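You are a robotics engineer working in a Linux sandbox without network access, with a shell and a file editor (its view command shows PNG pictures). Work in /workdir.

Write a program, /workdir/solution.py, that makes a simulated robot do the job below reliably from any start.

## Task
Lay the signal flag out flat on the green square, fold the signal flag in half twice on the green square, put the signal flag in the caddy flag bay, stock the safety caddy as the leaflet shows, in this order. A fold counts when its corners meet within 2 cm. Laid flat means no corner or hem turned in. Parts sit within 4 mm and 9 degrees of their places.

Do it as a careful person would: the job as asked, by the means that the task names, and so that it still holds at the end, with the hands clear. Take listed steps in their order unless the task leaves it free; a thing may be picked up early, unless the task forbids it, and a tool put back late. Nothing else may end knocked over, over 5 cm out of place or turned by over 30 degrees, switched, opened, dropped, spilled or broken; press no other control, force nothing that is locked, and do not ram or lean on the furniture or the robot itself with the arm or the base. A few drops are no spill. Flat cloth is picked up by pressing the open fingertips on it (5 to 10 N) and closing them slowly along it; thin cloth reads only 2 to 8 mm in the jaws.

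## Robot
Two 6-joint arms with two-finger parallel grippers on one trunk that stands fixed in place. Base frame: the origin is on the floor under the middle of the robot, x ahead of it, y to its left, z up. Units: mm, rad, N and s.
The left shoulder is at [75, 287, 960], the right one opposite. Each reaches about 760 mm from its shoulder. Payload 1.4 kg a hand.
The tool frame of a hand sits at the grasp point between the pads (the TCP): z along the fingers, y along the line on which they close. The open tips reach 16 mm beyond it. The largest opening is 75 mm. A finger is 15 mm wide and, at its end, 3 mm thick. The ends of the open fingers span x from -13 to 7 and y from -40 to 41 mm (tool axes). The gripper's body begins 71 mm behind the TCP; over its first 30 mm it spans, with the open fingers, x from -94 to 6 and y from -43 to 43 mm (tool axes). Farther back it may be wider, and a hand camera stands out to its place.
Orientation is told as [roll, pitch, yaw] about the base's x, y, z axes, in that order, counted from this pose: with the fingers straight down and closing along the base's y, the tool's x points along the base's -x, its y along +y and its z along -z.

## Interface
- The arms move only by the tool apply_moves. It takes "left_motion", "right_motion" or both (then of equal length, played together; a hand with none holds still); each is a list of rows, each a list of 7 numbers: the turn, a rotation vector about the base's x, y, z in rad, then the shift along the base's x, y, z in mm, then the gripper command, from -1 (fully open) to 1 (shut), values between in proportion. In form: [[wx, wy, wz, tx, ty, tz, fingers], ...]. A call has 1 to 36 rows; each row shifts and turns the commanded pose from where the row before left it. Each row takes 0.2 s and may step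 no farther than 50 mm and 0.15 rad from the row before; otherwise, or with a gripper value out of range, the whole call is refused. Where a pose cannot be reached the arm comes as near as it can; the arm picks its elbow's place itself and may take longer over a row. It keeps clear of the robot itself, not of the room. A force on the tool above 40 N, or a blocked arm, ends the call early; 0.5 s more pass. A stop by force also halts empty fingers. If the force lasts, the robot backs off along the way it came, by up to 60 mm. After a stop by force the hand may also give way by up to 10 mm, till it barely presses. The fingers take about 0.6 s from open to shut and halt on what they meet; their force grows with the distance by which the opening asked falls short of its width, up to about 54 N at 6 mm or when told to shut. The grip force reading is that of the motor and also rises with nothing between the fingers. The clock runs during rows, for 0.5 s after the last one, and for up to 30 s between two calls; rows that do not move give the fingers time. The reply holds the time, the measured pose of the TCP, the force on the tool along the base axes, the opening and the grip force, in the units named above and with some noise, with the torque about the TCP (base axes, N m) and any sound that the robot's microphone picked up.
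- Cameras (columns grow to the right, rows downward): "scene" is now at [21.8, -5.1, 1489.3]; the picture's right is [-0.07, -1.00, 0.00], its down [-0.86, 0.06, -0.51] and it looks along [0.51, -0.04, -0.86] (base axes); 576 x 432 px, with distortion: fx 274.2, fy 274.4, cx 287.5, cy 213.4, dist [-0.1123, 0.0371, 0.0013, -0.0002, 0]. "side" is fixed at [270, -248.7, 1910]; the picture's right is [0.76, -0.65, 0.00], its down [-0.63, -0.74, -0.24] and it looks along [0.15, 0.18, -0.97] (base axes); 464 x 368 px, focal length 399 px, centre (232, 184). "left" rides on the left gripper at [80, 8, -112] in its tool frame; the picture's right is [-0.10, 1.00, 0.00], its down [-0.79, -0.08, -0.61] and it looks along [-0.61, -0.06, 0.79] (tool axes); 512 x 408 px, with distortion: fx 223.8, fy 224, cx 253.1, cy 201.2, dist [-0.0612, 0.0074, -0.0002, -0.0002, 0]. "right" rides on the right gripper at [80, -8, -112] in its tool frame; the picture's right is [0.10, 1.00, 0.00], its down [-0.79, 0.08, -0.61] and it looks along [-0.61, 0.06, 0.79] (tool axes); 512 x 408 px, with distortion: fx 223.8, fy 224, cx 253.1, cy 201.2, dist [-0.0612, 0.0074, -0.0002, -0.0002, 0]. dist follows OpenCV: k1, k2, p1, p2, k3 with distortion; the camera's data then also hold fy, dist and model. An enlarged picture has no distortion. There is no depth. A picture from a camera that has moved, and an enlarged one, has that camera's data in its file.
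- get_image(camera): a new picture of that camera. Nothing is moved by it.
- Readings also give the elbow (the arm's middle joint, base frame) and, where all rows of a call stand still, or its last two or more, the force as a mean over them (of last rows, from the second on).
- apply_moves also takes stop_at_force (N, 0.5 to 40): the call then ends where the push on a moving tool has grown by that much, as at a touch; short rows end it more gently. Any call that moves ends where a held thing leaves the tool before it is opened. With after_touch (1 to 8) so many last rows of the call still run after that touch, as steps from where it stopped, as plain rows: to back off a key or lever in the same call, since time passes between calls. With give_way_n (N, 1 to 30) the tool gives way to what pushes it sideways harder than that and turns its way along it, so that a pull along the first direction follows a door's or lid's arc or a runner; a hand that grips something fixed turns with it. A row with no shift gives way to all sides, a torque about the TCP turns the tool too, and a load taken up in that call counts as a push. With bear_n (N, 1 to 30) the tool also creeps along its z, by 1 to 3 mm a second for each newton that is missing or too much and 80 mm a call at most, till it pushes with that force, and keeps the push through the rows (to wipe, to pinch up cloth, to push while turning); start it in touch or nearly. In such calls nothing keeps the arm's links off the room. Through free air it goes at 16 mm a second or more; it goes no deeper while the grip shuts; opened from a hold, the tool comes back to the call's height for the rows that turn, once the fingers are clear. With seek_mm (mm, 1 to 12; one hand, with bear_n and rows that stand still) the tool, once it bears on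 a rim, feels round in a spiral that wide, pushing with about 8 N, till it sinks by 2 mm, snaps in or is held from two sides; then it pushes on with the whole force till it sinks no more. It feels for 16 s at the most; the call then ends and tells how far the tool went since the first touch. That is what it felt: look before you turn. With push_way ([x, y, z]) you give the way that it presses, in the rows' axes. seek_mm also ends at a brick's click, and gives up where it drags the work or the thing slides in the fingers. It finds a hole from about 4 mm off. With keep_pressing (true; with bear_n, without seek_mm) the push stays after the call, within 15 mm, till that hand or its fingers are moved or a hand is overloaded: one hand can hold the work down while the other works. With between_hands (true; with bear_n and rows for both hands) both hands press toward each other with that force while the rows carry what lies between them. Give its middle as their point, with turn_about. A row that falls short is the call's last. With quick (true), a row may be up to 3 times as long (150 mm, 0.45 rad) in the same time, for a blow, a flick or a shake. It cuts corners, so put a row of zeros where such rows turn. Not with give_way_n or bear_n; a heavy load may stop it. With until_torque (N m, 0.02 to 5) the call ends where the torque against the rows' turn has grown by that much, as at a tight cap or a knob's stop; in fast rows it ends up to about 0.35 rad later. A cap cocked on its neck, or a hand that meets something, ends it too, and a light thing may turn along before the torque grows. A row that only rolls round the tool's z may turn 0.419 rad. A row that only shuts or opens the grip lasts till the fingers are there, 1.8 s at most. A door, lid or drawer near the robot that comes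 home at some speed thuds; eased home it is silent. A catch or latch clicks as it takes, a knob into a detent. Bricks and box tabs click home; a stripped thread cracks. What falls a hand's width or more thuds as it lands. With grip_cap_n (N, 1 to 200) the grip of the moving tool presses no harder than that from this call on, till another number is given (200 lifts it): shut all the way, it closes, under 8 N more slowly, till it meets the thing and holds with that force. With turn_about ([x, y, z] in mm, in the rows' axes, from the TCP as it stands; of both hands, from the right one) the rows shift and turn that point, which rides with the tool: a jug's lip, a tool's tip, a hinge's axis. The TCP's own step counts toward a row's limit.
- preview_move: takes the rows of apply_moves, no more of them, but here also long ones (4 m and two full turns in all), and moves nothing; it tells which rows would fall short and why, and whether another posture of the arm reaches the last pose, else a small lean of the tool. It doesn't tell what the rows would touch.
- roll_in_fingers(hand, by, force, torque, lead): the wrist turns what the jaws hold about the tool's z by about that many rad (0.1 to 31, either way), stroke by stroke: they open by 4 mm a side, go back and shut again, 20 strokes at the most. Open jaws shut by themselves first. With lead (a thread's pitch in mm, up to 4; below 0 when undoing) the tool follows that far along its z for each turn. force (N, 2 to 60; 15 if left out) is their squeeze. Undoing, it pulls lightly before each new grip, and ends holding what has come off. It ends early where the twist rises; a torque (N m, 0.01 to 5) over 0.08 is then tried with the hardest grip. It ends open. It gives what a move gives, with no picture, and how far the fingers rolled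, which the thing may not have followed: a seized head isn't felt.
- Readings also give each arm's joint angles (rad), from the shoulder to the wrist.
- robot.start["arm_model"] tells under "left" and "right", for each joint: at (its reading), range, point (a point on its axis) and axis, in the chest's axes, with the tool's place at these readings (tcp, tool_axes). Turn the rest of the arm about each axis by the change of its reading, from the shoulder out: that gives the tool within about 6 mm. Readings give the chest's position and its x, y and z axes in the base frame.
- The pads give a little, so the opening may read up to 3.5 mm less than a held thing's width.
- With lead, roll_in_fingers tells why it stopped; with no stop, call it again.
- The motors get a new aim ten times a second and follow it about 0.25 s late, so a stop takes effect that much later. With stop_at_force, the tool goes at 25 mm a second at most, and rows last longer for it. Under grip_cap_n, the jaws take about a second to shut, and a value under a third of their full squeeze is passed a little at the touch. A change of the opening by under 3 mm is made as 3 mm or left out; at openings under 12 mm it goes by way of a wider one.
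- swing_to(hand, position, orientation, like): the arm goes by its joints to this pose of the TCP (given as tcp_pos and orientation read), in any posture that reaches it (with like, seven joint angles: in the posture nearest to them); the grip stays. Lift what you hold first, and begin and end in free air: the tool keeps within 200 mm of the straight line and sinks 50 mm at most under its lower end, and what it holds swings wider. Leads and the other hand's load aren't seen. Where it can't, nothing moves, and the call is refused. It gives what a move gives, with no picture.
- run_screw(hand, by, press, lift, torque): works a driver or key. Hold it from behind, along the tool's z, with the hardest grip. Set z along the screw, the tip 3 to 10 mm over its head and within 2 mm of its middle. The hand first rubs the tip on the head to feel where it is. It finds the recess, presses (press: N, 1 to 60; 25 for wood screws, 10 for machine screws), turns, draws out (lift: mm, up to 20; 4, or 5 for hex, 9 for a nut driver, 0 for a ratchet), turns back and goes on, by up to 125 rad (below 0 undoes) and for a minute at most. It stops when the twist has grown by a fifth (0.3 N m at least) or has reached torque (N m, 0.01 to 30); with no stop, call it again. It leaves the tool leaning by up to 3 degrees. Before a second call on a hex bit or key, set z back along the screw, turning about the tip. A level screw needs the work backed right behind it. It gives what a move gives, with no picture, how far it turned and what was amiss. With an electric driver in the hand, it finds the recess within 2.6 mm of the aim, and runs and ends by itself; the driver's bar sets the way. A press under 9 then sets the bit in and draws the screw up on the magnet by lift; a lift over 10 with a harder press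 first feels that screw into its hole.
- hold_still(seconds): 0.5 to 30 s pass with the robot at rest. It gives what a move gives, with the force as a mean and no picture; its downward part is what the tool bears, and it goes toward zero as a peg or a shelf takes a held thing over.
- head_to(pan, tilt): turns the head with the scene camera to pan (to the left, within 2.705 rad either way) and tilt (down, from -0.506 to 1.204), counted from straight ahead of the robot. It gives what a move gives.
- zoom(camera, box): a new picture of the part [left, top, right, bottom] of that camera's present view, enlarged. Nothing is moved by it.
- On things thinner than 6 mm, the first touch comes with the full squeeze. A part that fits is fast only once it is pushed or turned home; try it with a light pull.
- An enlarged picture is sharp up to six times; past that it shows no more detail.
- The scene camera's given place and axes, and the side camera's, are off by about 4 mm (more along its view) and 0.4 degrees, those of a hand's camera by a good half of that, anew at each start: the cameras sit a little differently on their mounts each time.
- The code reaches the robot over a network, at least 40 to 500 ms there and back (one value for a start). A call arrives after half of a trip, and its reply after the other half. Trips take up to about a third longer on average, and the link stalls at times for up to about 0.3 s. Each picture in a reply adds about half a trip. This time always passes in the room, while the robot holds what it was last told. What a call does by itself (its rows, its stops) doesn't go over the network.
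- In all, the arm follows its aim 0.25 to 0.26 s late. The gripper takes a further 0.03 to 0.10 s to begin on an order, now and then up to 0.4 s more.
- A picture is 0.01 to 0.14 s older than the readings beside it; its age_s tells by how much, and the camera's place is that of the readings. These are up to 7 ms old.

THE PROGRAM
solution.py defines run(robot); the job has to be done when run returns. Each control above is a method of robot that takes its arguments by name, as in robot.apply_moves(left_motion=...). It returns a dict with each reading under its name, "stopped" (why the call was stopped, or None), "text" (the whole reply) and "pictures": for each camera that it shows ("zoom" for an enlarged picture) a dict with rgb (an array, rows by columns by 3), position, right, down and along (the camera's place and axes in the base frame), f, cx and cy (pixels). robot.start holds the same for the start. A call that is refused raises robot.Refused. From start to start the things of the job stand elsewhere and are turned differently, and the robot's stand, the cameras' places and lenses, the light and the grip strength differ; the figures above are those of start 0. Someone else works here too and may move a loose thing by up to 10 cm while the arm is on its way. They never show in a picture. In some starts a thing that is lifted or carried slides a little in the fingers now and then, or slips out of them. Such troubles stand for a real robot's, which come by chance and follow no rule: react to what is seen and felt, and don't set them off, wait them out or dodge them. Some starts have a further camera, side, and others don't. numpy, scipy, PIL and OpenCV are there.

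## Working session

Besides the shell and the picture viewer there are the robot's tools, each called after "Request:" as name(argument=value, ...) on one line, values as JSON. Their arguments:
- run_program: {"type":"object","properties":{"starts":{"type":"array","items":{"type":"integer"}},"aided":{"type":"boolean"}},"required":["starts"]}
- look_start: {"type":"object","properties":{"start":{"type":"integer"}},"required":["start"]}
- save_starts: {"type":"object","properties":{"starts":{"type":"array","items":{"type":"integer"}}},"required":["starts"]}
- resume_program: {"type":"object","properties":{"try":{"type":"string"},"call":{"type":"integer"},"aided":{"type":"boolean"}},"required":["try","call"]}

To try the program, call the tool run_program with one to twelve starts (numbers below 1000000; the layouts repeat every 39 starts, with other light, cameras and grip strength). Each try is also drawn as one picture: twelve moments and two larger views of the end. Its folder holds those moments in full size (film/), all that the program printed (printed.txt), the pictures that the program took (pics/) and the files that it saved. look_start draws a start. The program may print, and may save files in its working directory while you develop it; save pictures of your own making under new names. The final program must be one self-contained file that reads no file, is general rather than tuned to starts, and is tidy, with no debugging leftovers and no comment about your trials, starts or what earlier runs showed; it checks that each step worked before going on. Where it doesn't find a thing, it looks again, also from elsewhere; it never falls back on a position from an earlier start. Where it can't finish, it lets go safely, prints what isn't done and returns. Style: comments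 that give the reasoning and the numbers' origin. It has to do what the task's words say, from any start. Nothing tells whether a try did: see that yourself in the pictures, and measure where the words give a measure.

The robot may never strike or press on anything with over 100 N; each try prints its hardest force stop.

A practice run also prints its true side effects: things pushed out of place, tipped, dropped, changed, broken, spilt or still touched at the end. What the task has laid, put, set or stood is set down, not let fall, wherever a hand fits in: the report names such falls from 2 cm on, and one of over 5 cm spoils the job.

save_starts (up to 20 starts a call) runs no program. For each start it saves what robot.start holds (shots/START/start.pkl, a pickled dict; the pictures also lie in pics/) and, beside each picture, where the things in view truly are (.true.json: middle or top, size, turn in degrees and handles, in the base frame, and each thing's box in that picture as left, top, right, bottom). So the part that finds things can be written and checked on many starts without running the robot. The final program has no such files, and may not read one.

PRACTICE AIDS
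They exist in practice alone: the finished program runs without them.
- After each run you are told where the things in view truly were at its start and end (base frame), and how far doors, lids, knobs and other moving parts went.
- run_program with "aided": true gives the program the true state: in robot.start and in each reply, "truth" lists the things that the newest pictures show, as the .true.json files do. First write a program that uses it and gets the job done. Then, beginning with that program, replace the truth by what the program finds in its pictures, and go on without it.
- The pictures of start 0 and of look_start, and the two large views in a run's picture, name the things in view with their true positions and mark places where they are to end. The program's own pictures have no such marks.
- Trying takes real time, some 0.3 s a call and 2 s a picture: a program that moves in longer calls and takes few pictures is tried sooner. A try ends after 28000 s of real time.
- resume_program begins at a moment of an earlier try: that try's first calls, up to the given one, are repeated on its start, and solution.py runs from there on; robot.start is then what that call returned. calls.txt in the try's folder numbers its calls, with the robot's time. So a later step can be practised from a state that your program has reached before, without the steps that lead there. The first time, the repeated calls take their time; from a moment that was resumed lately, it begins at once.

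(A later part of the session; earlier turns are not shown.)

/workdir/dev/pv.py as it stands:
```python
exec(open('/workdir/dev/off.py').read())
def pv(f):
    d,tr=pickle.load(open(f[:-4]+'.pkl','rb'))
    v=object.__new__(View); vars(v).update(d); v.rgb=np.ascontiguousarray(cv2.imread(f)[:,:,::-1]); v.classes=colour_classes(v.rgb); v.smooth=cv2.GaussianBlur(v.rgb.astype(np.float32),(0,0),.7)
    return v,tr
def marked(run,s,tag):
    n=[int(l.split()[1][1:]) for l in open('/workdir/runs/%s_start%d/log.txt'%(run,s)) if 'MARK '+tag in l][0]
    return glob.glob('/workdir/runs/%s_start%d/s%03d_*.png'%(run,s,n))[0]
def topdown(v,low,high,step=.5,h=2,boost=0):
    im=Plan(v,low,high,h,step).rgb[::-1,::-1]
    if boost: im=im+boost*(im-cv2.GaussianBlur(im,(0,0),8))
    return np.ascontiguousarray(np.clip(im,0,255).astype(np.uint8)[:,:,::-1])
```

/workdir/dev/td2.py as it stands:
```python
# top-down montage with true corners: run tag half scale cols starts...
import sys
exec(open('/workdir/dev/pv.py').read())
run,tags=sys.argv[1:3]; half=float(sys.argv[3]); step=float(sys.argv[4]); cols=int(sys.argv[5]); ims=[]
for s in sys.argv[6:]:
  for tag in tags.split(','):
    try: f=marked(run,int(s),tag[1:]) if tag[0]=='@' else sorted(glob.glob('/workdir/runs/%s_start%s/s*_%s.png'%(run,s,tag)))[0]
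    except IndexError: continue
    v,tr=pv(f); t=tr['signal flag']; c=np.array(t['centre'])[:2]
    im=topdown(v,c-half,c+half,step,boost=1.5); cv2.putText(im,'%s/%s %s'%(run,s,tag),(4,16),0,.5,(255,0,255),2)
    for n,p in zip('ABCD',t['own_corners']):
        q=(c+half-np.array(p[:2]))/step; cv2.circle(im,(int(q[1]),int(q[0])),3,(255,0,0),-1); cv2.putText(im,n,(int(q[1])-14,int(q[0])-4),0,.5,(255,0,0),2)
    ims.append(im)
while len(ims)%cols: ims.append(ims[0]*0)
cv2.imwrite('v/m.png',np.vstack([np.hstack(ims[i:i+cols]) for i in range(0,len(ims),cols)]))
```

Request:
run_program(starts=[40,51,52,56,64,66,70,71,73,75,77,79], aided=true)

```text
start 40: the program ran to its end; ended at 459 s after 194 calls; force stops 0; side effects: none; picture: runs/139_start40/film.png
truly, at the start (base frame, mm): signal flag middle [489.0, 249.0, 743.0], its own corners [[344.0, 408.0, 740.0], [324.0, 111.0, 740.0], [559.0, 306.0, 741.0], [649.0, 409.0, 740.0]], 73% lying open; green square top [435.0, 265.0, 740.0], turned -90.0 degrees; caddy flag bay top [387.0, -85.0, 744.0], turned -90.0 degrees; signal horn middle [485.0, -509.0, 804.0], turned 178.0 degrees; flashlight middle [275.0, -406.0, 797.0], turned 103.0 degrees; spare plug tube middle [461.0, -387.0, 790.0], turned 80.0 degrees; shear pin tube middle [460.0, -247.0, 775.0], turned -164.0 degrees; large bung middle [327.0, -320.0, 782.0], turned -122.0 degrees; medium bung middle [579.0, -302.0, 776.0], turned 136.0 degrees; small bung middle [466.0, -294.0, 770.0], turned 91.0 degrees; patch tub middle [374.0, -451.0, 778.0], turned 118.0 degrees; safety caddy middle [450.0, -85.0, 760.0], turned -90.0 degrees; caddy leaflet middle [736.0, -14.0, 873.0], turned -88.0 degrees
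truly, at the end (base frame, mm): signal flag middle [327.0, 150.0, 744.0], its own corners [[401.0, 229.0, 740.0], [411.0, 217.0, 741.0], [416.0, 212.0, 740.0], [400.0, 214.0, 748.0]], 22% lying open; green square top [435.0, 265.0, 740.0], turned -90.0 degrees; caddy flag bay top [387.0, -85.0, 744.0], turned -90.0 degrees; signal horn middle [485.0, -509.0, 804.0], turned 178.0 degrees; flashlight middle [275.0, -406.0, 797.0], turned 103.0 degrees; spare plug tube middle [461.0, -387.0, 790.0], turned 80.0 degrees; shear pin tube middle [460.0, -247.0, 775.0], turned -164.0 degrees; large bung middle [327.0, -320.0, 782.0], turned -122.0 degrees; medium bung middle [579.0, -302.0, 776.0], turned 136.0 degrees; small bung middle [466.0, -294.0, 770.0], turned 91.0 degrees; patch tub middle [374.0, -451.0, 778.0], turned 118.0 degrees

start 51: the program ran to its end; ended at 518 s after 196 calls; force stops 0; side effects: none; picture: runs/139_start51/film.png
truly, at the start (base frame, mm): signal flag middle [430.0, 161.0, 743.0], its own corners [[313.0, 340.0, 740.0], [247.0, 52.0, 740.0], [510.0, 205.0, 741.0], [614.0, 294.0, 740.0]], 74% lying open; green square top [385.0, 165.0, 740.0], turned -90.0 degrees; caddy flag bay top [337.0, -185.0, 744.0], turned -90.0 degrees; signal horn middle [384.0, -355.0, 804.0], turned -143.0 degrees; flashlight middle [603.0, -537.0, 797.0], turned 177.0 degrees; spare plug tube middle [625.0, -451.0, 790.0], turned 79.0 degrees; shear pin tube middle [335.0, -537.0, 775.0], turned 13.0 degrees; large bung middle [423.0, -540.0, 782.0], turned 168.0 degrees; medium bung middle [485.0, -370.0, 776.0], turned -87.0 degrees; small bung middle [234.0, -423.0, 770.0], turned -111.0 degrees; patch tub middle [332.0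, -465.0, 778.0], turned -130.0 degrees; safety caddy middle [400.0, -185.0, 760.0], turned -90.0 degrees
truly, at the end (base frame, mm): signal flag middle [289.0, 57.0, 744.0], its own corners [[357.0, 141.0, 741.0], [359.0, 143.0, 740.0], [368.0, 139.0, 740.0], [359.0, 120.0, 744.0]], 22% lying open; green square top [385.0, 165.0, 740.0], turned -90.0 degrees; caddy flag bay top [337.0, -185.0, 744.0], turned -90.0 degrees; signal horn middle [384.0, -355.0, 804.0], turned -143.0 degrees; flashlight middle [603.0, -537.0, 797.0], turned 177.0 degrees; spare plug tube middle [625.0, -451.0, 790.0], turned 79.0 degrees; shear pin tube middle [335.0, -537.0, 775.0], turned 13.0 degrees; large bung middle [423.0, -540.0, 782.0], turned 168.0 degrees; medium bung middle [485.0, -370.0, 776.0], turned -87.0 degrees; small bung middle [234.0, -423.0, 770.0], turned -111.0 degrees; patch tub middle [332.0, -465.0, 778.0], turned -130.0 degrees

start 52: the program ran to its end; ended at 518 s after 203 calls; force stops 0; side effects: none; picture: runs/139_start52/film.png
truly, at the start (base frame, mm): signal flag middle [375.0, 93.0, 743.0], its own corners [[210.0, 231.0, 740.0], [230.0, -65.0, 740.0], [438.0, 159.0, 741.0], [512.0, 274.0, 740.0]], 74% lying open; green square top [385.0, 115.0, 740.0], turned -90.0 degrees; caddy flag bay top [337.0, -235.0, 744.0], turned -90.0 degrees; signal horn middle [447.0, -556.0, 804.0], turned -11.0 degrees; flashlight middle [436.0, -455.0, 797.0], turned 87.0 degrees; spare plug tube middle [313.0, -460.0, 790.0], turned 134.0 degrees; shear pin tube middle [536.0, -504.0, 775.0], turned 130.0 degrees; large bung middle [309.0, -590.0, 782.0], turned 1.0 degrees; medium bung middle [213.0, -471.0, 776.0],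 turned 150.0 degrees; small bung middle [432.0, -388.0, 770.0], turned 2.0 degrees; patch tub middle [354.0, -399.0, 778.0], turned -80.0 degrees; safety caddy middle [400.0, -235.0, 760.0], turned -90.0 degrees
truly, at the end (base frame, mm): signal flag middle [394.0, 134.0, 741.0], its own corners [[244.0, 314.0, 740.0], [253.0, -59.0, 740.0], [549.0, -45.0, 740.0], [538.0, 317.0, 740.0]], 96% lying open; green square top [385.0, 115.0, 740.0], turned -90.0 degrees; caddy flag bay top [337.0, -235.0, 744.0], turned -90.0 degrees; signal horn middle [447.0, -556.0, 804.0], turned -11.0 degrees; flashlight middle [436.0, -455.0, 797.0], turned 87.0 degrees; spare plug tube middle [313.0, -460.0, 790.0], turned 134.0 degrees; shear pin tube middle [536.0, -504.0, 775.0], turned 130.0 degrees; large bung middle [309.0, -590.0, 782.0], turned 1.0 degrees; medium bung middle [213.0, -471.0, 776.0], turned 150.0 degrees; small bung middle [432.0, -388.0, 770.0], turned 2.0 degrees; patch tub middle [354.0, -399.0, 778.0], turned -80.0 degrees

start 56: the program ran to its end; ended at 485 s after 204 calls; force stops 0; side effects: none; picture: runs/139_start56/film.png
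truly, at the start (base frame, mm): signal flag middle [546.0, 113.0, 743.0], its own corners [[407.0, 276.0, 740.0], [378.0, -18.0, 740.0], [620.0, 167.0, 741.0], [712.0, 268.0, 740.0]], 74% lying open; green square top [485.0, 115.0, 740.0], turned -90.0 degrees; caddy flag bay top [437.0, -235.0, 744.0], turned -90.0 degrees; signal horn middle [471.0, -511.0, 804.0], turned 40.0 degrees; flashlight middle [326.0, -559.0, 797.0], turned 149.0 degrees; spare plug tube middle [488.0, -415.0, 790.0], turned -110.0 degrees; shear pin tube middle [399.0, -428.0, 775.0], turned 167.0 degrees; large bung middle [569.0, -558.0, 782.0], turned 168.0 degrees; medium bung middle [397.0, -490.0, 776.0], turned -150.0 degrees; small bung middle [457.0, -625.0, 770.0], turned -141.0 degrees; patch tub middle [704.0, -558.0, 778.0], turned -34.0 degrees; safety caddy middle [500.0, -235.0, 760.0], turned -90.0 degrees
truly, at the end (base frame, mm): signal flag middle [381.0, 10.0, 744.0], its own corners [[459.0, 84.0, 744.0], [450.0, 87.0, 741.0], [477.0, 73.0, 740.0], [457.0, 85.0, 744.0]], 23% lying open; green square top [485.0, 115.0, 740.0], turned -90.0 degrees; caddy flag bay top [437.0, -235.0, 744.0], turned -90.0 degrees; signal horn middle [471.0, -511.0, 804.0], turned 40.0 degrees; flashlight middle [326.0, -559.0, 797.0], turned 149.0 degrees; spare plug tube middle [488.0, -415.0, 790.0], turned -110.0 degrees; shear pin tube middle [399.0, -428.0, 775.0], turned 167.0 degrees; large bung middle [569.0, -558.0, 782.0], turned 168.0 degrees; medium bung middle [397.0, -490.0, 776.0], turned -150.0 degrees; small bung middle [457.0, -625.0, 770.0], turned -141.0 degrees; patch tub middle [704.0, -558.0, 778.0], turned -34.0 degrees

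start 64: the program ran to its end; ended at 525 s after 195 calls; force stops 0; side effects: none; picture: runs/139_start64/film.png
truly, at the start (base frame, mm): signal flag middle [499.0, 240.0, 743.0], its own corners [[313.0, 346.0, 740.0], [384.0, 59.0, 740.0], [550.0, 315.0, 741.0], [603.0, 441.0, 740.0]], 74% lying open; green square top [485.0, 215.0, 740.0], turned -90.0 degrees; caddy flag bay top [437.0, -135.0, 744.0], turned -90.0 degrees; signal horn middle [444.0, -457.0, 804.0], turned 93.0 degrees; flashlight middle [601.0, -329.0, 797.0], turned 10.0 degrees; spare plug tube middle [406.0, -562.0, 790.0], turned 104.0 degrees; shear pin tube middle [659.0, -492.0, 775.0], turned -34.0 degrees; large bung middle [427.0, -372.0, 782.0], turned 99.0 degrees; medium bung middle [658.0, -404.0, 776.0], turned 56.0 degrees; small bung middle [372.0, -330.0, 770.0], turned -49.0 degrees; patch tub middle [360.0, -439.0, 778.0], turned -176.0 degrees; safety caddy middle [500.0, -135.0, 760.0], turned -90.0 degrees
truly, at the end (base frame, mm): signal flag middle [374.0, 99.0, 744.0], its own corners [[454.0, 173.0, 741.0], [445.0, 176.0, 741.0], [454.0, 177.0, 740.0], [462.0, 153.0, 741.0]], 21% lying open; green square top [485.0, 215.0, 740.0], turned -90.0 degrees; caddy flag bay top [437.0, -135.0, 744.0], turned -90.0 degrees; signal horn middle [444.0, -457.0, 804.0], turned 93.0 degrees; flashlight middle [601.0, -329.0, 797.0], turned 10.0 degrees; spare plug tube middle [406.0, -562.0, 790.0], turned 104.0 degrees; shear pin tube middle [659.0, -492.0, 775.0], turned -34.0 degrees; large bung middle [427.0, -372.0, 782.0], turned 99.0 degrees; medium bung middle [658.0, -404.0, 776.0], turned 56.0 degrees; small bung middle [372.0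, -330.0, 770.0], turned -49.0 degrees; patch tub middle [360.0, -439.0, 778.0], turned -176.0 degrees

start 66: the program ran to its end; ended at 483 s after 203 calls; force stops 0; side effects: none; picture: runs/139_start66/film.png
truly, at the start (base frame, mm): signal flag middle [401.0, 223.0, 743.0], its own corners [[284.0, 403.0, 740.0], [216.0, 115.0, 740.0], [481.0, 267.0, 741.0], [586.0, 354.0, 740.0]], 74% lying open; green square top [385.0, 165.0, 740.0], turned -90.0 degrees; caddy flag bay top [337.0, -185.0, 744.0], turned -90.0 degrees; signal horn middle [313.0, -487.0, 804.0], turned 1.0 degrees; flashlight middle [542.0, -432.0, 797.0], turned 81.0 degrees; spare plug tube middle [549.0, -370.0, 790.0], turned 86.0 degrees; shear pin tube middle [352.0, -424.0, 775.0], turned -158.0 degrees; large bung middle [376.0, -606.0, 782.0], turned 73.0 degrees; medium bung middle [440.0, -509.0, 776.0], turned 27.0 degrees; small bung middle [257.0, -458.0, 770.0], turned -151.0 degrees; patch tub middle [502.0, -604.0, 778.0], turned -61.0 degrees; safety caddy middle [400.0, -185.0, 760.0], turned -90.0 degrees
truly, at the end (base frame, mm): signal flag middle [288.0, 53.0, 745.0], its own corners [[371.0, 126.0, 740.0], [362.0, 127.0, 740.0], [358.0, 136.0, 740.0], [370.0, 118.0, 745.0]], 22% lying open; green square top [385.0, 165.0, 740.0], turned -90.0 degrees; caddy flag bay top [337.0, -185.0, 744.0], turned -90.0 degrees; signal horn middle [313.0, -487.0, 804.0], turned 1.0 degrees; flashlight middle [542.0, -432.0, 797.0], turned 81.0 degrees; spare plug tube middle [549.0, -370.0, 790.0], turned 86.0 degrees; shear pin tube middle [352.0, -424.0, 775.0], turned -158.0 degrees; large bung middle [376.0, -606.0, 782.0], turned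 73.0 degrees; medium bung middle [440.0, -509.0, 776.0], turned 27.0 degrees; small bung middle [257.0, -458.0, 770.0], turned -151.0 degrees; patch tub middle [502.0, -604.0, 778.0], turned -61.0 degrees

start 70: the program ran to its end; ended at 534 s after 206 calls; force stops 0; side effects: none; picture: runs/139_start70/film.png
truly, at the start (base frame, mm): signal flag middle [482.0, 201.0, 743.0], its own corners [[313.0, 333.0, 740.0], [343.0, 38.0, 740.0], [543.0, 268.0, 741.0], [613.0, 386.0, 740.0]], 74% lying open; green square top [435.0, 165.0, 740.0], turned -90.0 degrees; caddy flag bay top [387.0, -185.0, 744.0], turned -90.0 degrees; signal horn middle [351.0, -383.0, 804.0], turned 157.0 degrees; flashlight middle [505.0, -500.0, 797.0], turned -154.0 degrees; spare plug tube middle [250.0, -469.0, 790.0], turned -127.0 degrees; shear pin tube middle [482.0, -577.0, 775.0], turned -130.0 degrees; large bung middle [515.0, -373.0, 782.0], turned 38.0 degrees; medium bung middle [585.0, -489.0, 776.0], turned -87.0 degrees; small bung middle [261.0, -324.0, 770.0], turned -106.0 degrees; patch tub middle [327.0, -457.0, 778.0], turned -33.0 degrees; safety caddy middle [450.0, -185.0, 760.0], turned -90.0 degrees
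truly, at the end (base frame, mm): signal flag middle [326.0, 48.0, 744.0], its own corners [[389.0, 139.0, 741.0], [396.0, 132.0, 741.0], [397.0, 135.0, 740.0], [390.0, 126.0, 743.0]], 22% lying open; green square top [435.0, 165.0, 740.0], turned -90.0 degrees; caddy flag bay top [387.0, -185.0, 744.0], turned -90.0 degrees; signal horn middle [351.0, -383.0, 804.0], turned 157.0 degrees; flashlight middle [505.0, -500.0, 797.0], turned -154.0 degrees; spare plug tube middle [250.0, -469.0, 790.0], turned -127.0 degrees; shear pin tube middle [482.0, -577.0, 775.0], turned -130.0 degrees; large bung middle [515.0, -373.0, 782.0], turned 38.0 degrees; medium bung middle [585.0, -489.0, 776.0], turned -87.0 degrees; small bung middle [261.0, -324.0, 770.0], turned -106.0 degrees; patch tub middle [327.0, -457.0, 778.0], turned -33.0 degrees

start 71: the program ran to its end; ended at 503 s after 197 calls; force stops 0; side effects: none; picture: runs/139_start71/film.png
truly, at the start (base frame, mm): signal flag middle [380.0, 145.0, 743.0], its own corners [[224.0, 293.0, 740.0], [225.0, -2.0, 740.0], [449.0, 205.0, 741.0], [528.0, 317.0, 740.0]], 74% lying open; green square top [385.0, 115.0, 740.0], turned -90.0 degrees; caddy flag bay top [337.0, -235.0, 744.0], turned -90.0 degrees; signal horn middle [657.0, -557.0, 804.0], turned -41.0 degrees; flashlight middle [401.0, -438.0, 797.0], turned -144.0 degrees; spare plug tube middle [399.0, -543.0, 790.0], turned 88.0 degrees; shear pin tube middle [276.0, -623.0, 775.0], turned 173.0 degrees; large bung middle [642.0, -411.0, 782.0], turned -158.0 degrees; medium bung middle [588.0, -477.0, 776.0], turned 46.0 degrees; small bung middle [328.0, -426.0, 770.0], turned -68.0 degrees; patch tub middle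 [462.0, -548.0, 778.0], turned 156.0 degrees; safety caddy middle [400.0, -235.0, 760.0], turned -90.0 degrees
truly, at the end (base frame, mm): signal flag middle [295.0, -3.0, 743.0], its own corners [[368.0, 75.0, 741.0], [359.0, 82.0, 741.0], [372.0, 81.0, 740.0], [367.0, 66.0, 745.0]], 22% lying open; green square top [385.0, 115.0, 740.0], turned -90.0 degrees; caddy flag bay top [337.0, -235.0, 744.0], turned -90.0 degrees; signal horn middle [657.0, -557.0, 804.0], turned -41.0 degrees; flashlight middle [401.0, -438.0, 797.0], turned -144.0 degrees; spare plug tube middle [399.0, -543.0, 790.0], turned 88.0 degrees; shear pin tube middle [276.0, -623.0, 775.0], turned 173.0 degrees; large bung middle [642.0, -411.0, 782.0], turned -158.0 degrees; medium bung middle [588.0, -477.0, 776.0], turned 46.0 degrees; small bung middle [328.0, -426.0, 770.0], turned -68.0 degrees; patch tub middle [462.0, -548.0, 778.0], turned 156.0 degrees

start 73: the program ran to its end; ended at 474 s after 197 calls; force stops 0; side effects: none; picture: runs/139_start73/film.png
truly, at the start (base frame, mm): signal flag middle [369.0, 252.0, 743.0], its own corners [[189.0, 368.0, 740.0], [245.0, 78.0, 740.0], [425.0, 324.0, 741.0], [483.0, 447.0, 740.0]], 74% lying open; green square top [385.0, 215.0, 740.0], turned -90.0 degrees; caddy flag bay top [337.0, -135.0, 744.0], turned -90.0 degrees; signal horn middle [512.0, -326.0, 804.0], turned 87.0 degrees; flashlight middle [468.0, -401.0, 797.0], turned 48.0 degrees; spare plug tube middle [225.0, -456.0, 790.0], turned 48.0 degrees; shear pin tube middle [251.0, -289.0, 775.0], turned -61.0 degrees; large bung middle [443.0, -321.0, 782.0], turned 125.0 degrees; medium bung middle [364.0, -344.0, 776.0],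 turned -127.0 degrees; small bung middle [634.0, -437.0, 770.0], turned -80.0 degrees; patch tub middle [387.0, -460.0, 778.0], turned 106.0 degrees; safety caddy middle [400.0, -135.0, 760.0], turned -90.0 degrees
truly, at the end (base frame, mm): signal flag middle [291.0, 104.0, 745.0], its own corners [[360.0, 186.0, 741.0], [356.0, 189.0, 741.0], [370.0, 188.0, 740.0], [361.0, 176.0, 742.0]], 22% lying open; green square top [385.0, 215.0, 740.0], turned -90.0 degrees; caddy flag bay top [337.0, -135.0, 744.0], turned -90.0 degrees; signal horn middle [512.0, -326.0, 804.0], turned 87.0 degrees; flashlight middle [468.0, -401.0, 797.0], turned 48.0 degrees; spare plug tube middle [225.0, -456.0, 790.0], turned 48.0 degrees; shear pin tube middle [251.0, -289.0, 775.0], turned -61.0 degrees; large bung middle [443.0, -321.0, 782.0], turned 125.0 degrees; medium bung middle [364.0, -344.0, 776.0], turned -127.0 degrees; small bung middle [634.0, -437.0, 770.0], turned -80.0 degrees; patch tub middle [387.0, -460.0, 778.0], turned 106.0 degrees

start 75: the program ran to its end; ended at 485 s after 203 calls; force stops 0; side effects: none; picture: runs/139_start75/film.png
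truly, at the start (base frame, mm): signal flag middle [459.0, 140.0, 743.0], its own corners [[284.0, 266.0, 740.0], [326.0, -28.0, 740.0], [517.0, 210.0, 741.0], [583.0, 330.0, 740.0]], 74% lying open; green square top [435.0, 165.0, 740.0], turned -90.0 degrees; caddy flag bay top [387.0, -185.0, 744.0], turned -90.0 degrees; signal horn middle [678.0, -438.0, 804.0], turned -123.0 degrees; flashlight middle [489.0, -398.0, 797.0], turned 167.0 degrees; spare plug tube middle [479.0, -482.0, 790.0], turned 152.0 degrees; shear pin tube middle [494.0, -546.0, 775.0], turned 180.0 degrees; large bung middle [581.0, -504.0, 782.0], turned 153.0 degrees; medium bung middle [402.0, -410.0, 776.0], turned 71.0 degrees; small bung middle [616.0, -355.0, 770.0], turned -137.0 degrees; patch tub middle [552.0, -359.0, 778.0], turned 1.0 degrees; safety caddy middle [450.0, -185.0, 760.0], turned -90.0 degrees
truly, at the end (base frame, mm): signal flag middle [332.0, 48.0, 745.0], its own corners [[409.0, 137.0, 740.0], [401.0, 128.0, 740.0], [390.0, 132.0, 740.0], [410.0, 119.0, 743.0]], 22% lying open; green square top [435.0, 165.0, 740.0], turned -90.0 degrees; caddy flag bay top [387.0, -185.0, 744.0], turned -90.0 degrees; signal horn middle [678.0, -438.0, 804.0], turned -123.0 degrees; flashlight middle [489.0, -398.0, 797.0], turned 167.0 degrees; spare plug tube middle [479.0, -482.0, 790.0], turned 152.0 degrees; shear pin tube middle [494.0, -546.0, 775.0], turned 180.0 degrees; large bung middle [581.0, -504.0, 782.0], turned 153.0 degrees; medium bung middle [402.0, -410.0, 776.0], turned 71.0 degrees; small bung middle [616.0, -355.0, 770.0], turned -137.0 degrees; patch tub middle [552.0, -359.0, 778.0], turned 1.0 degrees

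start 77: the program ran to its end; ended at 549 s after 206 calls; force stops 0; side effects: none; picture: runs/139_start77/film.png
truly, at the start (base frame, mm): signal flag middle [485.0, 274.0, 743.0], its own corners [[395.0, 468.0, 740.0], [287.0, 192.0, 740.0], [570.0, 306.0, 741.0], [686.0, 378.0, 740.0]], 74% lying open; green square top [435.0, 215.0, 740.0], turned -90.0 degrees; caddy flag bay top [387.0, -135.0, 744.0], turned -90.0 degrees; signal horn middle [590.0, -352.0, 804.0], turned 1.0 degrees; flashlight middle [312.0, -361.0, 797.0], turned 53.0 degrees; spare plug tube middle [413.0, -376.0, 790.0], turned 176.0 degrees; shear pin tube middle [309.0, -501.0, 775.0], turned 123.0 degrees; large bung middle [426.0, -321.0, 782.0], turned 100.0 degrees; medium bung middle [643.0, -463.0, 776.0], turned 128.0 degrees; small bung middle [557.0, -462.0, 770.0], turned 67.0 degrees; patch tub middle [522.0, -331.0, 778.0], turned 1.0 degrees; safety caddy middle [450.0, -135.0, 760.0], turned -90.0 degrees
truly, at the end (base frame, mm): signal flag middle [328.0, 104.0, 745.0], its own corners [[399.0, 188.0, 746.0], [403.0, 183.0, 741.0], [405.0, 184.0, 740.0], [394.0, 182.0, 752.0]], 22% lying open; green square top [435.0, 215.0, 740.0], turned -90.0 degrees; caddy flag bay top [387.0, -135.0, 744.0], turned -90.0 degrees; signal horn middle [590.0, -352.0, 804.0], turned 1.0 degrees; flashlight middle [312.0, -361.0, 797.0], turned 53.0 degrees; spare plug tube middle [413.0, -376.0, 790.0], turned 176.0 degrees; shear pin tube middle [309.0, -501.0, 775.0], turned 123.0 degrees; large bung middle [426.0, -321.0, 782.0], turned 100.0 degrees; medium bung middle [643.0, -463.0, 776.0], turned 128.0 degrees; small bung middle [557.0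, -462.0, 770.0], turned 67.0 degrees; patch tub middle [522.0, -331.0, 778.0], turned 1.0 degrees

start 79: the program ran to its end; ended at 512 s after 214 calls; force stops 0; side effects: none; picture: runs/139_start79/film.png
truly, at the start (base frame, mm): signal flag middle [489.0, 249.0, 743.0], its own corners [[344.0, 408.0, 740.0], [324.0, 111.0, 740.0], [559.0, 306.0, 741.0], [649.0, 409.0, 740.0]], 73% lying open; green square top [435.0, 265.0, 740.0], turned -90.0 degrees; caddy flag bay top [387.0, -85.0, 744.0], turned -90.0 degrees; signal horn middle [485.0, -509.0, 804.0], turned 178.0 degrees; flashlight middle [275.0, -406.0, 797.0], turned 103.0 degrees; spare plug tube middle [461.0, -387.0, 790.0], turned 80.0 degrees; shear pin tube middle [460.0, -247.0, 775.0], turned -164.0 degrees; large bung middle [327.0, -320.0, 782.0], turned -122.0 degrees; medium bung middle [579.0, -302.0, 776.0], turned 136.0 degrees; small bung middle [466.0, -294.0, 770.0], turned 91.0 degrees; patch tub middle [374.0, -451.0, 778.0], turned 118.0 degrees; safety caddy middle [450.0, -85.0, 760.0], turned -90.0 degrees
truly, at the end (base frame, mm): signal flag middle [320.0, 164.0, 744.0], its own corners [[394.0, 244.0, 741.0], [385.0, 253.0, 740.0], [395.0, 242.0, 740.0], [388.0, 238.0, 745.0]], 23% lying open; green square top [435.0, 265.0, 740.0], turned -90.0 degrees; caddy flag bay top [387.0, -85.0, 744.0], turned -90.0 degrees; signal horn middle [485.0, -509.0, 804.0], turned 178.0 degrees; flashlight middle [275.0, -406.0, 797.0], turned 103.0 degrees; spare plug tube middle [461.0, -387.0, 790.0], turned 80.0 degrees; shear pin tube middle [460.0, -247.0, 775.0], turned -164.0 degrees; large bung middle [327.0, -320.0, 782.0], turned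 -122.0 degrees; medium bung middle [579.0, -302.0, 776.0], turned 136.0 degrees; small bung middle [466.0, -294.0, 770.0], turned 91.0 degrees; patch tub middle [374.0, -451.0, 778.0], turned 118.0 degrees
```

```bash
cd /workdir && cat > dev/pair.py <<'E'
import re,glob,sys,numpy as np
np.set_printoptions(precision=0,suppress=True,linewidth=200)
def C(l):
    m=re.findall(r'(-?\d+),(-?\d+),(-?\d+)',l); return np.array(m,float) if len(m)==4 else None
S={}
for d in [d for a in sys.argv[1:] for d in sorted(glob.glob('runs/%s_start*'%a))]:
    r={};L=open(d+'/log.txt').read().split('\n'); ex=''
    for l in L:
        if 'FOLDED' in l and C(l) is not None: last=C(l)
        if 'MARK one' in l or 'MARK fold the flag once' in l: r['one']=last
        for t in ('hang','laid1','hang2','laid2','hang3'):
            if '   %s '%t in l: r[t]=C(l)
        if 'MARK two' in l: r['two']=last
        if 'BAY' in l: r['bay']=C(l)
        if "'far'" in l: ex+=l[l.index('{'):]
        if 'RIDGE' in l or 'rose' in l: ex+=l[9:]
    print(d[5:],ex)
    for k,c in r.items():
        if c is None: continue
        cm=(c[0]+c[3]-c[1]-c[2])/2; g=lambda i,j:np.linalg.norm(c[i]-c[j])
        row=np.r_[cm,c[0]-c[3],c[1]-c[2]]; S.setdefault(k,[]).append(row)
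        print('   %6s'%k,'c',cm,'ad',c[0]-c[3],'bc',c[1]-c[2],'' if k[0] in 'oh' else 'two %d four %d six %d'%(max(g(0,1),g(3,2)),max(g(0,1),g(3,2),g(0,3),g(1,2)),max(g(i,j) for i in range(4) for j in range(4))))
np.set_printoptions(precision=1)
for k,v in S.items(): print(k,len(v),np.mean(v,0),np.std(v,0))
E
python3 dev/pair.py 139; python3 dev/td2.py 139 @two 125 0.6 4 40 51 56 64 66 70 71 73 75 77 79
```

```text
139_start40 {'fly': 4, 'bias': 6, 'skew': 0.01, 'far': 20, 'rise': 22, 'limit': 245, 'seconds': 1560} RIDGE dx dy -8.48 -6.75 turn 0.55 shift 0.56 rose 7.82 21.88
      one c [-10. 373.   5.] ad [  0.  10. -10.] bc [3. 2. 0.] 
     hang c [-23.  15.  -6.] ad [  2. -14. -16.] bc [-6.  4. -6.] 
    laid1 c [-14.   8.   2.] ad [-2. 16. -6.] bc [-6.  9.  1.] two 17 four 17 six 26
    hang2 c [-18.  18.  -4.] ad [ -2. -22. -21.] bc [-7.  6. -8.] 
      two c [-13.   6.   4.] ad [ 1. 16. -8.] bc [-5.  5.  1.] two 17 four 17 six 22
139_start51 {'fly': 4, 'bias': 6, 'skew': 0.01, 'far': 10, 'rise': 22, 'limit': 245, 'seconds': 1560} RIDGE dx dy -8.0 -2.91 turn 0.49 shift 2.29 rose 8.39 21.92
      one c [-10. 374.  -0.] ad [-10.  16.   0.] bc [ 2.  7. -1.] 
     hang c [-15.  22.   7.] ad [ -1. -13. -22.] bc [-7.  8. -2.] 
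    laid1 c [-8. -4.  1.] ad [-4. 22. -2.] bc [-9.  6.  0.] two 16 four 22 six 22
    hang2 c [-8. 16. 10.] ad [  3.  -7. -21.] bc [-8.  3. -6.] 
      two c [ -6. -10.   2.] ad [-2. 21. -3.] bc [-9.  4.  0.] two 21 four 21 six 23
139_start52 {'fly': 4, 'bias': 6, 'skew': 0.01, 'far': 20, 'rise': 22, 'limit': 245, 'seconds': 1560}
139_start56 {'fly': 4, 'bias': 6, 'skew': 0.01, 'far': 20, 'rise': 22, 'limit': 245, 'seconds': 1560} RIDGE dx dy 1.09 -9.02 turn -0.76 shift -0.46 rose 8.64 20.22
      one c [ 10. 374.   2.] ad [-1. -2.  0.] bc [-14.   3.   0.] 
     hang c [-8. 14. -2.] ad [ 3. -7.  0.] bc [-18.  18.   0.] 
    laid1 c [-7.  8.  2.] ad [ 2. -2.  0.] bc [-28.  11.   0.] two 26 four 30 six 30
    hang2 c [-6. 19.  0.] ad [ 3. -3. -1.] bc [-26.  27.  -9.] 
      two c [-6.  4.  4.] ad [ 2. -1.  0.] bc [-27.  14.   1.] two 23 four 30 six 30
139_start64 {'fly': 4, 'bias': 6, 'skew': 0.01, 'far': 20, 'rise': 22, 'limit': 245, 'seconds': 1560} RIDGE dx dy 3.43 -8.28 turn -1.08 shift -0.12 rose 8.24 20.92
      one c [  8. 376.  -0.] ad [-10.   6.   0.] bc [-7.  7. -1.] 
     hang c [ 2. 16. 12.] ad [ -8. -26. -19.] bc [-9.  3.  0.] 
    laid1 c [ 18. -16.  -0.] ad [-8. 24.  0.] bc [-9.  0.  1.] two 32 four 32 six 38
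    hang2 c [-2. 12. 12.] ad [ -4. -21. -20.] bc [-9.  3.  1.] 
      two c [  8. -13.   0.] ad [-8. 19.  0.] bc [-9. -1.  1.] two 24 four 24 six 27
139_start66 {'fly': 4, 'bias': 6, 'skew': 0.01, 'far': 20, 'rise': 32, 'limit': 245, 'seconds': 1560} RIDGE dx dy 7.88 -8.67 turn -1.69 shift -0.3 rose 7.24 31.96
      one c [ 30. 374.   0.] ad [-2.  8. -1.] bc [9. 6. 0.] 
     hang c [ 8. 16. 14.] ad [ -5. -29. -13.] bc [-6.  6.  1.] 
    laid1 c [ 17. -12.   0.] ad [-1. 13. -1.] bc [-1. -3.  1.] two 26 four 26 six 26
    hang2 c [ 7. 12. 10.] ad [  1. -21. -11.] bc [1. 0. 6.] 
      two c [ 10. -10.   2.] ad [ 1.  8. -5.] bc [ 4. -9.  0.] two 22 four 22 six 22
139_start70 {'fly': 4, 'bias': 6, 'skew': 0.01, 'far': 20, 'rise': 32, 'limit': 245, 'seconds': 1560} RIDGE dx dy -2.74 -9.81 turn -0.23 shift -0.81 rose 5.99 31.83
      one c [ -3. 375.   2.] ad [-1.  4. -3.] bc [1. 4. 0.] 
     hang c [-11.  15.   3.] ad [ -1. -12. -15.] bc [-7. 18. -1.] 
    laid1 c [-9.  4.  2.] ad [-1.  9. -1.] bc [-5.  2.  0.] two 11 four 11 six 15
    hang2 c [-11.  20.   2.] ad [  1. -12. -14.] bc [-5. 13.  1.] 
      two c [-7. -1.  2.] ad [-1. 13. -2.] bc [-1. -3.  1.] two 11 four 13 six 13
139_start71 {'fly': 4, 'bias': 6, 'skew': 0.01, 'far': 10, 'rise': 22, 'limit': 245, 'seconds': 1560} RIDGE dx dy -11.94 -0.73 turn 1.03 shift 3.27 rose 8.14 22.05
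      one c [  4. 376.  -0.] ad [-3.  6.  0.] bc [-2.  3. -1.] 
     hang c [-6. 18. 11.] ad [  1. -10. -11.] bc [-10.   3.  -1.] 
    laid1 c [  2. -10.   0.] ad [-1.  9.  0.] bc [-11.   2.   1.] two 13 four 13 six 17
    hang2 c [-8. 11.  6.] ad [  1. -12. -11.] bc [-16.  10.  -4.] 
      two c [  2. -11.   2.] ad [ 1.  9. -4.] bc [-13.   1.   1.] two 16 four 16 six 18
139_start73 {'fly': 4, 'bias': 6, 'skew': 0.01, 'far': 10, 'rise': 32, 'limit': 245, 'seconds': 1560} RIDGE dx dy -3.24 -1.66 turn -0.16 shift 2.85 rose 8.14 32.46
      one c [  7. 377.  -0.] ad [-11.   4.   0.] bc [-9.  4. -1.] 
     hang c [ 2. 34. 11.] ad [  1. -25. -15.] bc [-14.  16.  -3.] 
    laid1 c [ 2. -8.  2.] ad [-2. 14. -1.] bc [-17.   2.   0.] two 15 four 17 six 19
    hang2 c [-8. 11.  6.] ad [  1. -11. -13.] bc [-18.   3.  -2.] 
      two c [-2. -8.  1.] ad [-1. 10. -1.] bc [-14.   1.   1.] two 15 four 15 six 15
139_start75 {'fly': 4, 'bias': 6, 'skew': 0.01, 'far': 10, 'rise': 22, 'limit': 245, 'seconds': 1560} RIDGE dx dy 14.85 -14.29 turn -2.65 shift -2.83 rose 9.03 22.33
      one c [ 14. 374.  -0.] ad [ 4.  5. -4.] bc [19. 10. -5.] 
     hang c [12. 30. 10.] ad [  7. -28. -18.] bc [12.  5.  2.] 
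    laid1 c [16. -4.  1.] ad [-3. 21. -2.] bc [10.  0.  0.] two 26 four 26 six 26
    hang2 c [12.  4.  9.] ad [  1.  -6. -18.] bc [9. 3. 2.] 
      two c [14. -2.  2.] ad [-1. 18. -3.] bc [11. -4.  0.] two 24 four 24 six 24
139_start77 {'fly': 4, 'bias': 6, 'skew': 0.01, 'far': 10, 'rise': 32, 'limit': 245, 'seconds': 1560} RIDGE dx dy -21.84 0.8 turn 2.39 shift 3.96 rose 7.85 32.14
      one c [  4. 374.   8.] ad [ 2.  7. -6.] bc [ 7.  4. -1.] 
     hang c [-11.  36.   5.] ad [  3. -19. -14.] bc [1. 4. 2.] 
    laid1 c [-12.   6.   8.] ad [5. 7. 0.] bc [-5.  3.  0.] two 19 four 19 six 19
    hang2 c [-8. 28. -1.] ad [  7. -14.  -8.] bc [-1. 12.  2.] 
      two c [-8.  2.  8.] ad [ 5.  6. -6.] bc [-2. -1.  1.] two 16 four 16 six 16
139_start79 {'fly': 4, 'bias': 6, 'skew': 0.01, 'far': 20, 'rise': 22, 'limit': 245, 'seconds': 1560} RIDGE dx dy 3.13 -7.44 turn -1.04 shift 0.25 rose 7.42 22.26
      one c [ -6. 374.   0.] ad [ 1.  4. -1.] bc [ 4. -1. -1.] 
     hang c [-6. 22.  7.] ad [  1.  -9. -14.] bc [-1. 10. -2.] 
    laid1 c [ 2. -4.  3.] ad [-3. 14. -4.] bc [-4.  7.  0.] two 8 four 14 six 16
    hang2 c [-4. 18.  9.] ad [ 7. -7. -8.] bc [ -9.   4. -10.] 
      two c [ 1. -6.  3.] ad [ 6.  6. -4.] bc [-10.  11.   0.] two 12 four 14 six 16
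one 11 [  4.5 374.6   1.3  -2.8   6.2  -2.3   1.2   4.5  -1. ] [11.   1.1  2.5  5.   4.2  3.1  8.7  2.8  1.3]
hang 11 [ -5.3  21.9   6.6   0.3 -17.5 -14.3  -5.9   8.6  -0.9] [9.6 7.8 5.9 3.9 7.8 5.4 7.6 5.7 2.2]
laid1 11 [ 0.5 -2.9  1.9 -1.6 13.4 -1.5 -7.7  3.5  0.4] [11.2  7.9  2.2  3.1  7.2  1.8  9.1  4.   0.5]
hang2 11 [ -5.   15.4   5.3   1.7 -12.4 -13.3  -8.1   7.6  -2.5] [8.  6.  5.1 3.1 6.3 6.1 9.1 7.3 5.1]
two 11 [-0.5 -4.4  2.8  0.3 11.4 -3.3 -6.8  1.6  0.6] [8.1 6.4 2.  3.5 6.4 2.4 9.6 6.3 0.5]
```

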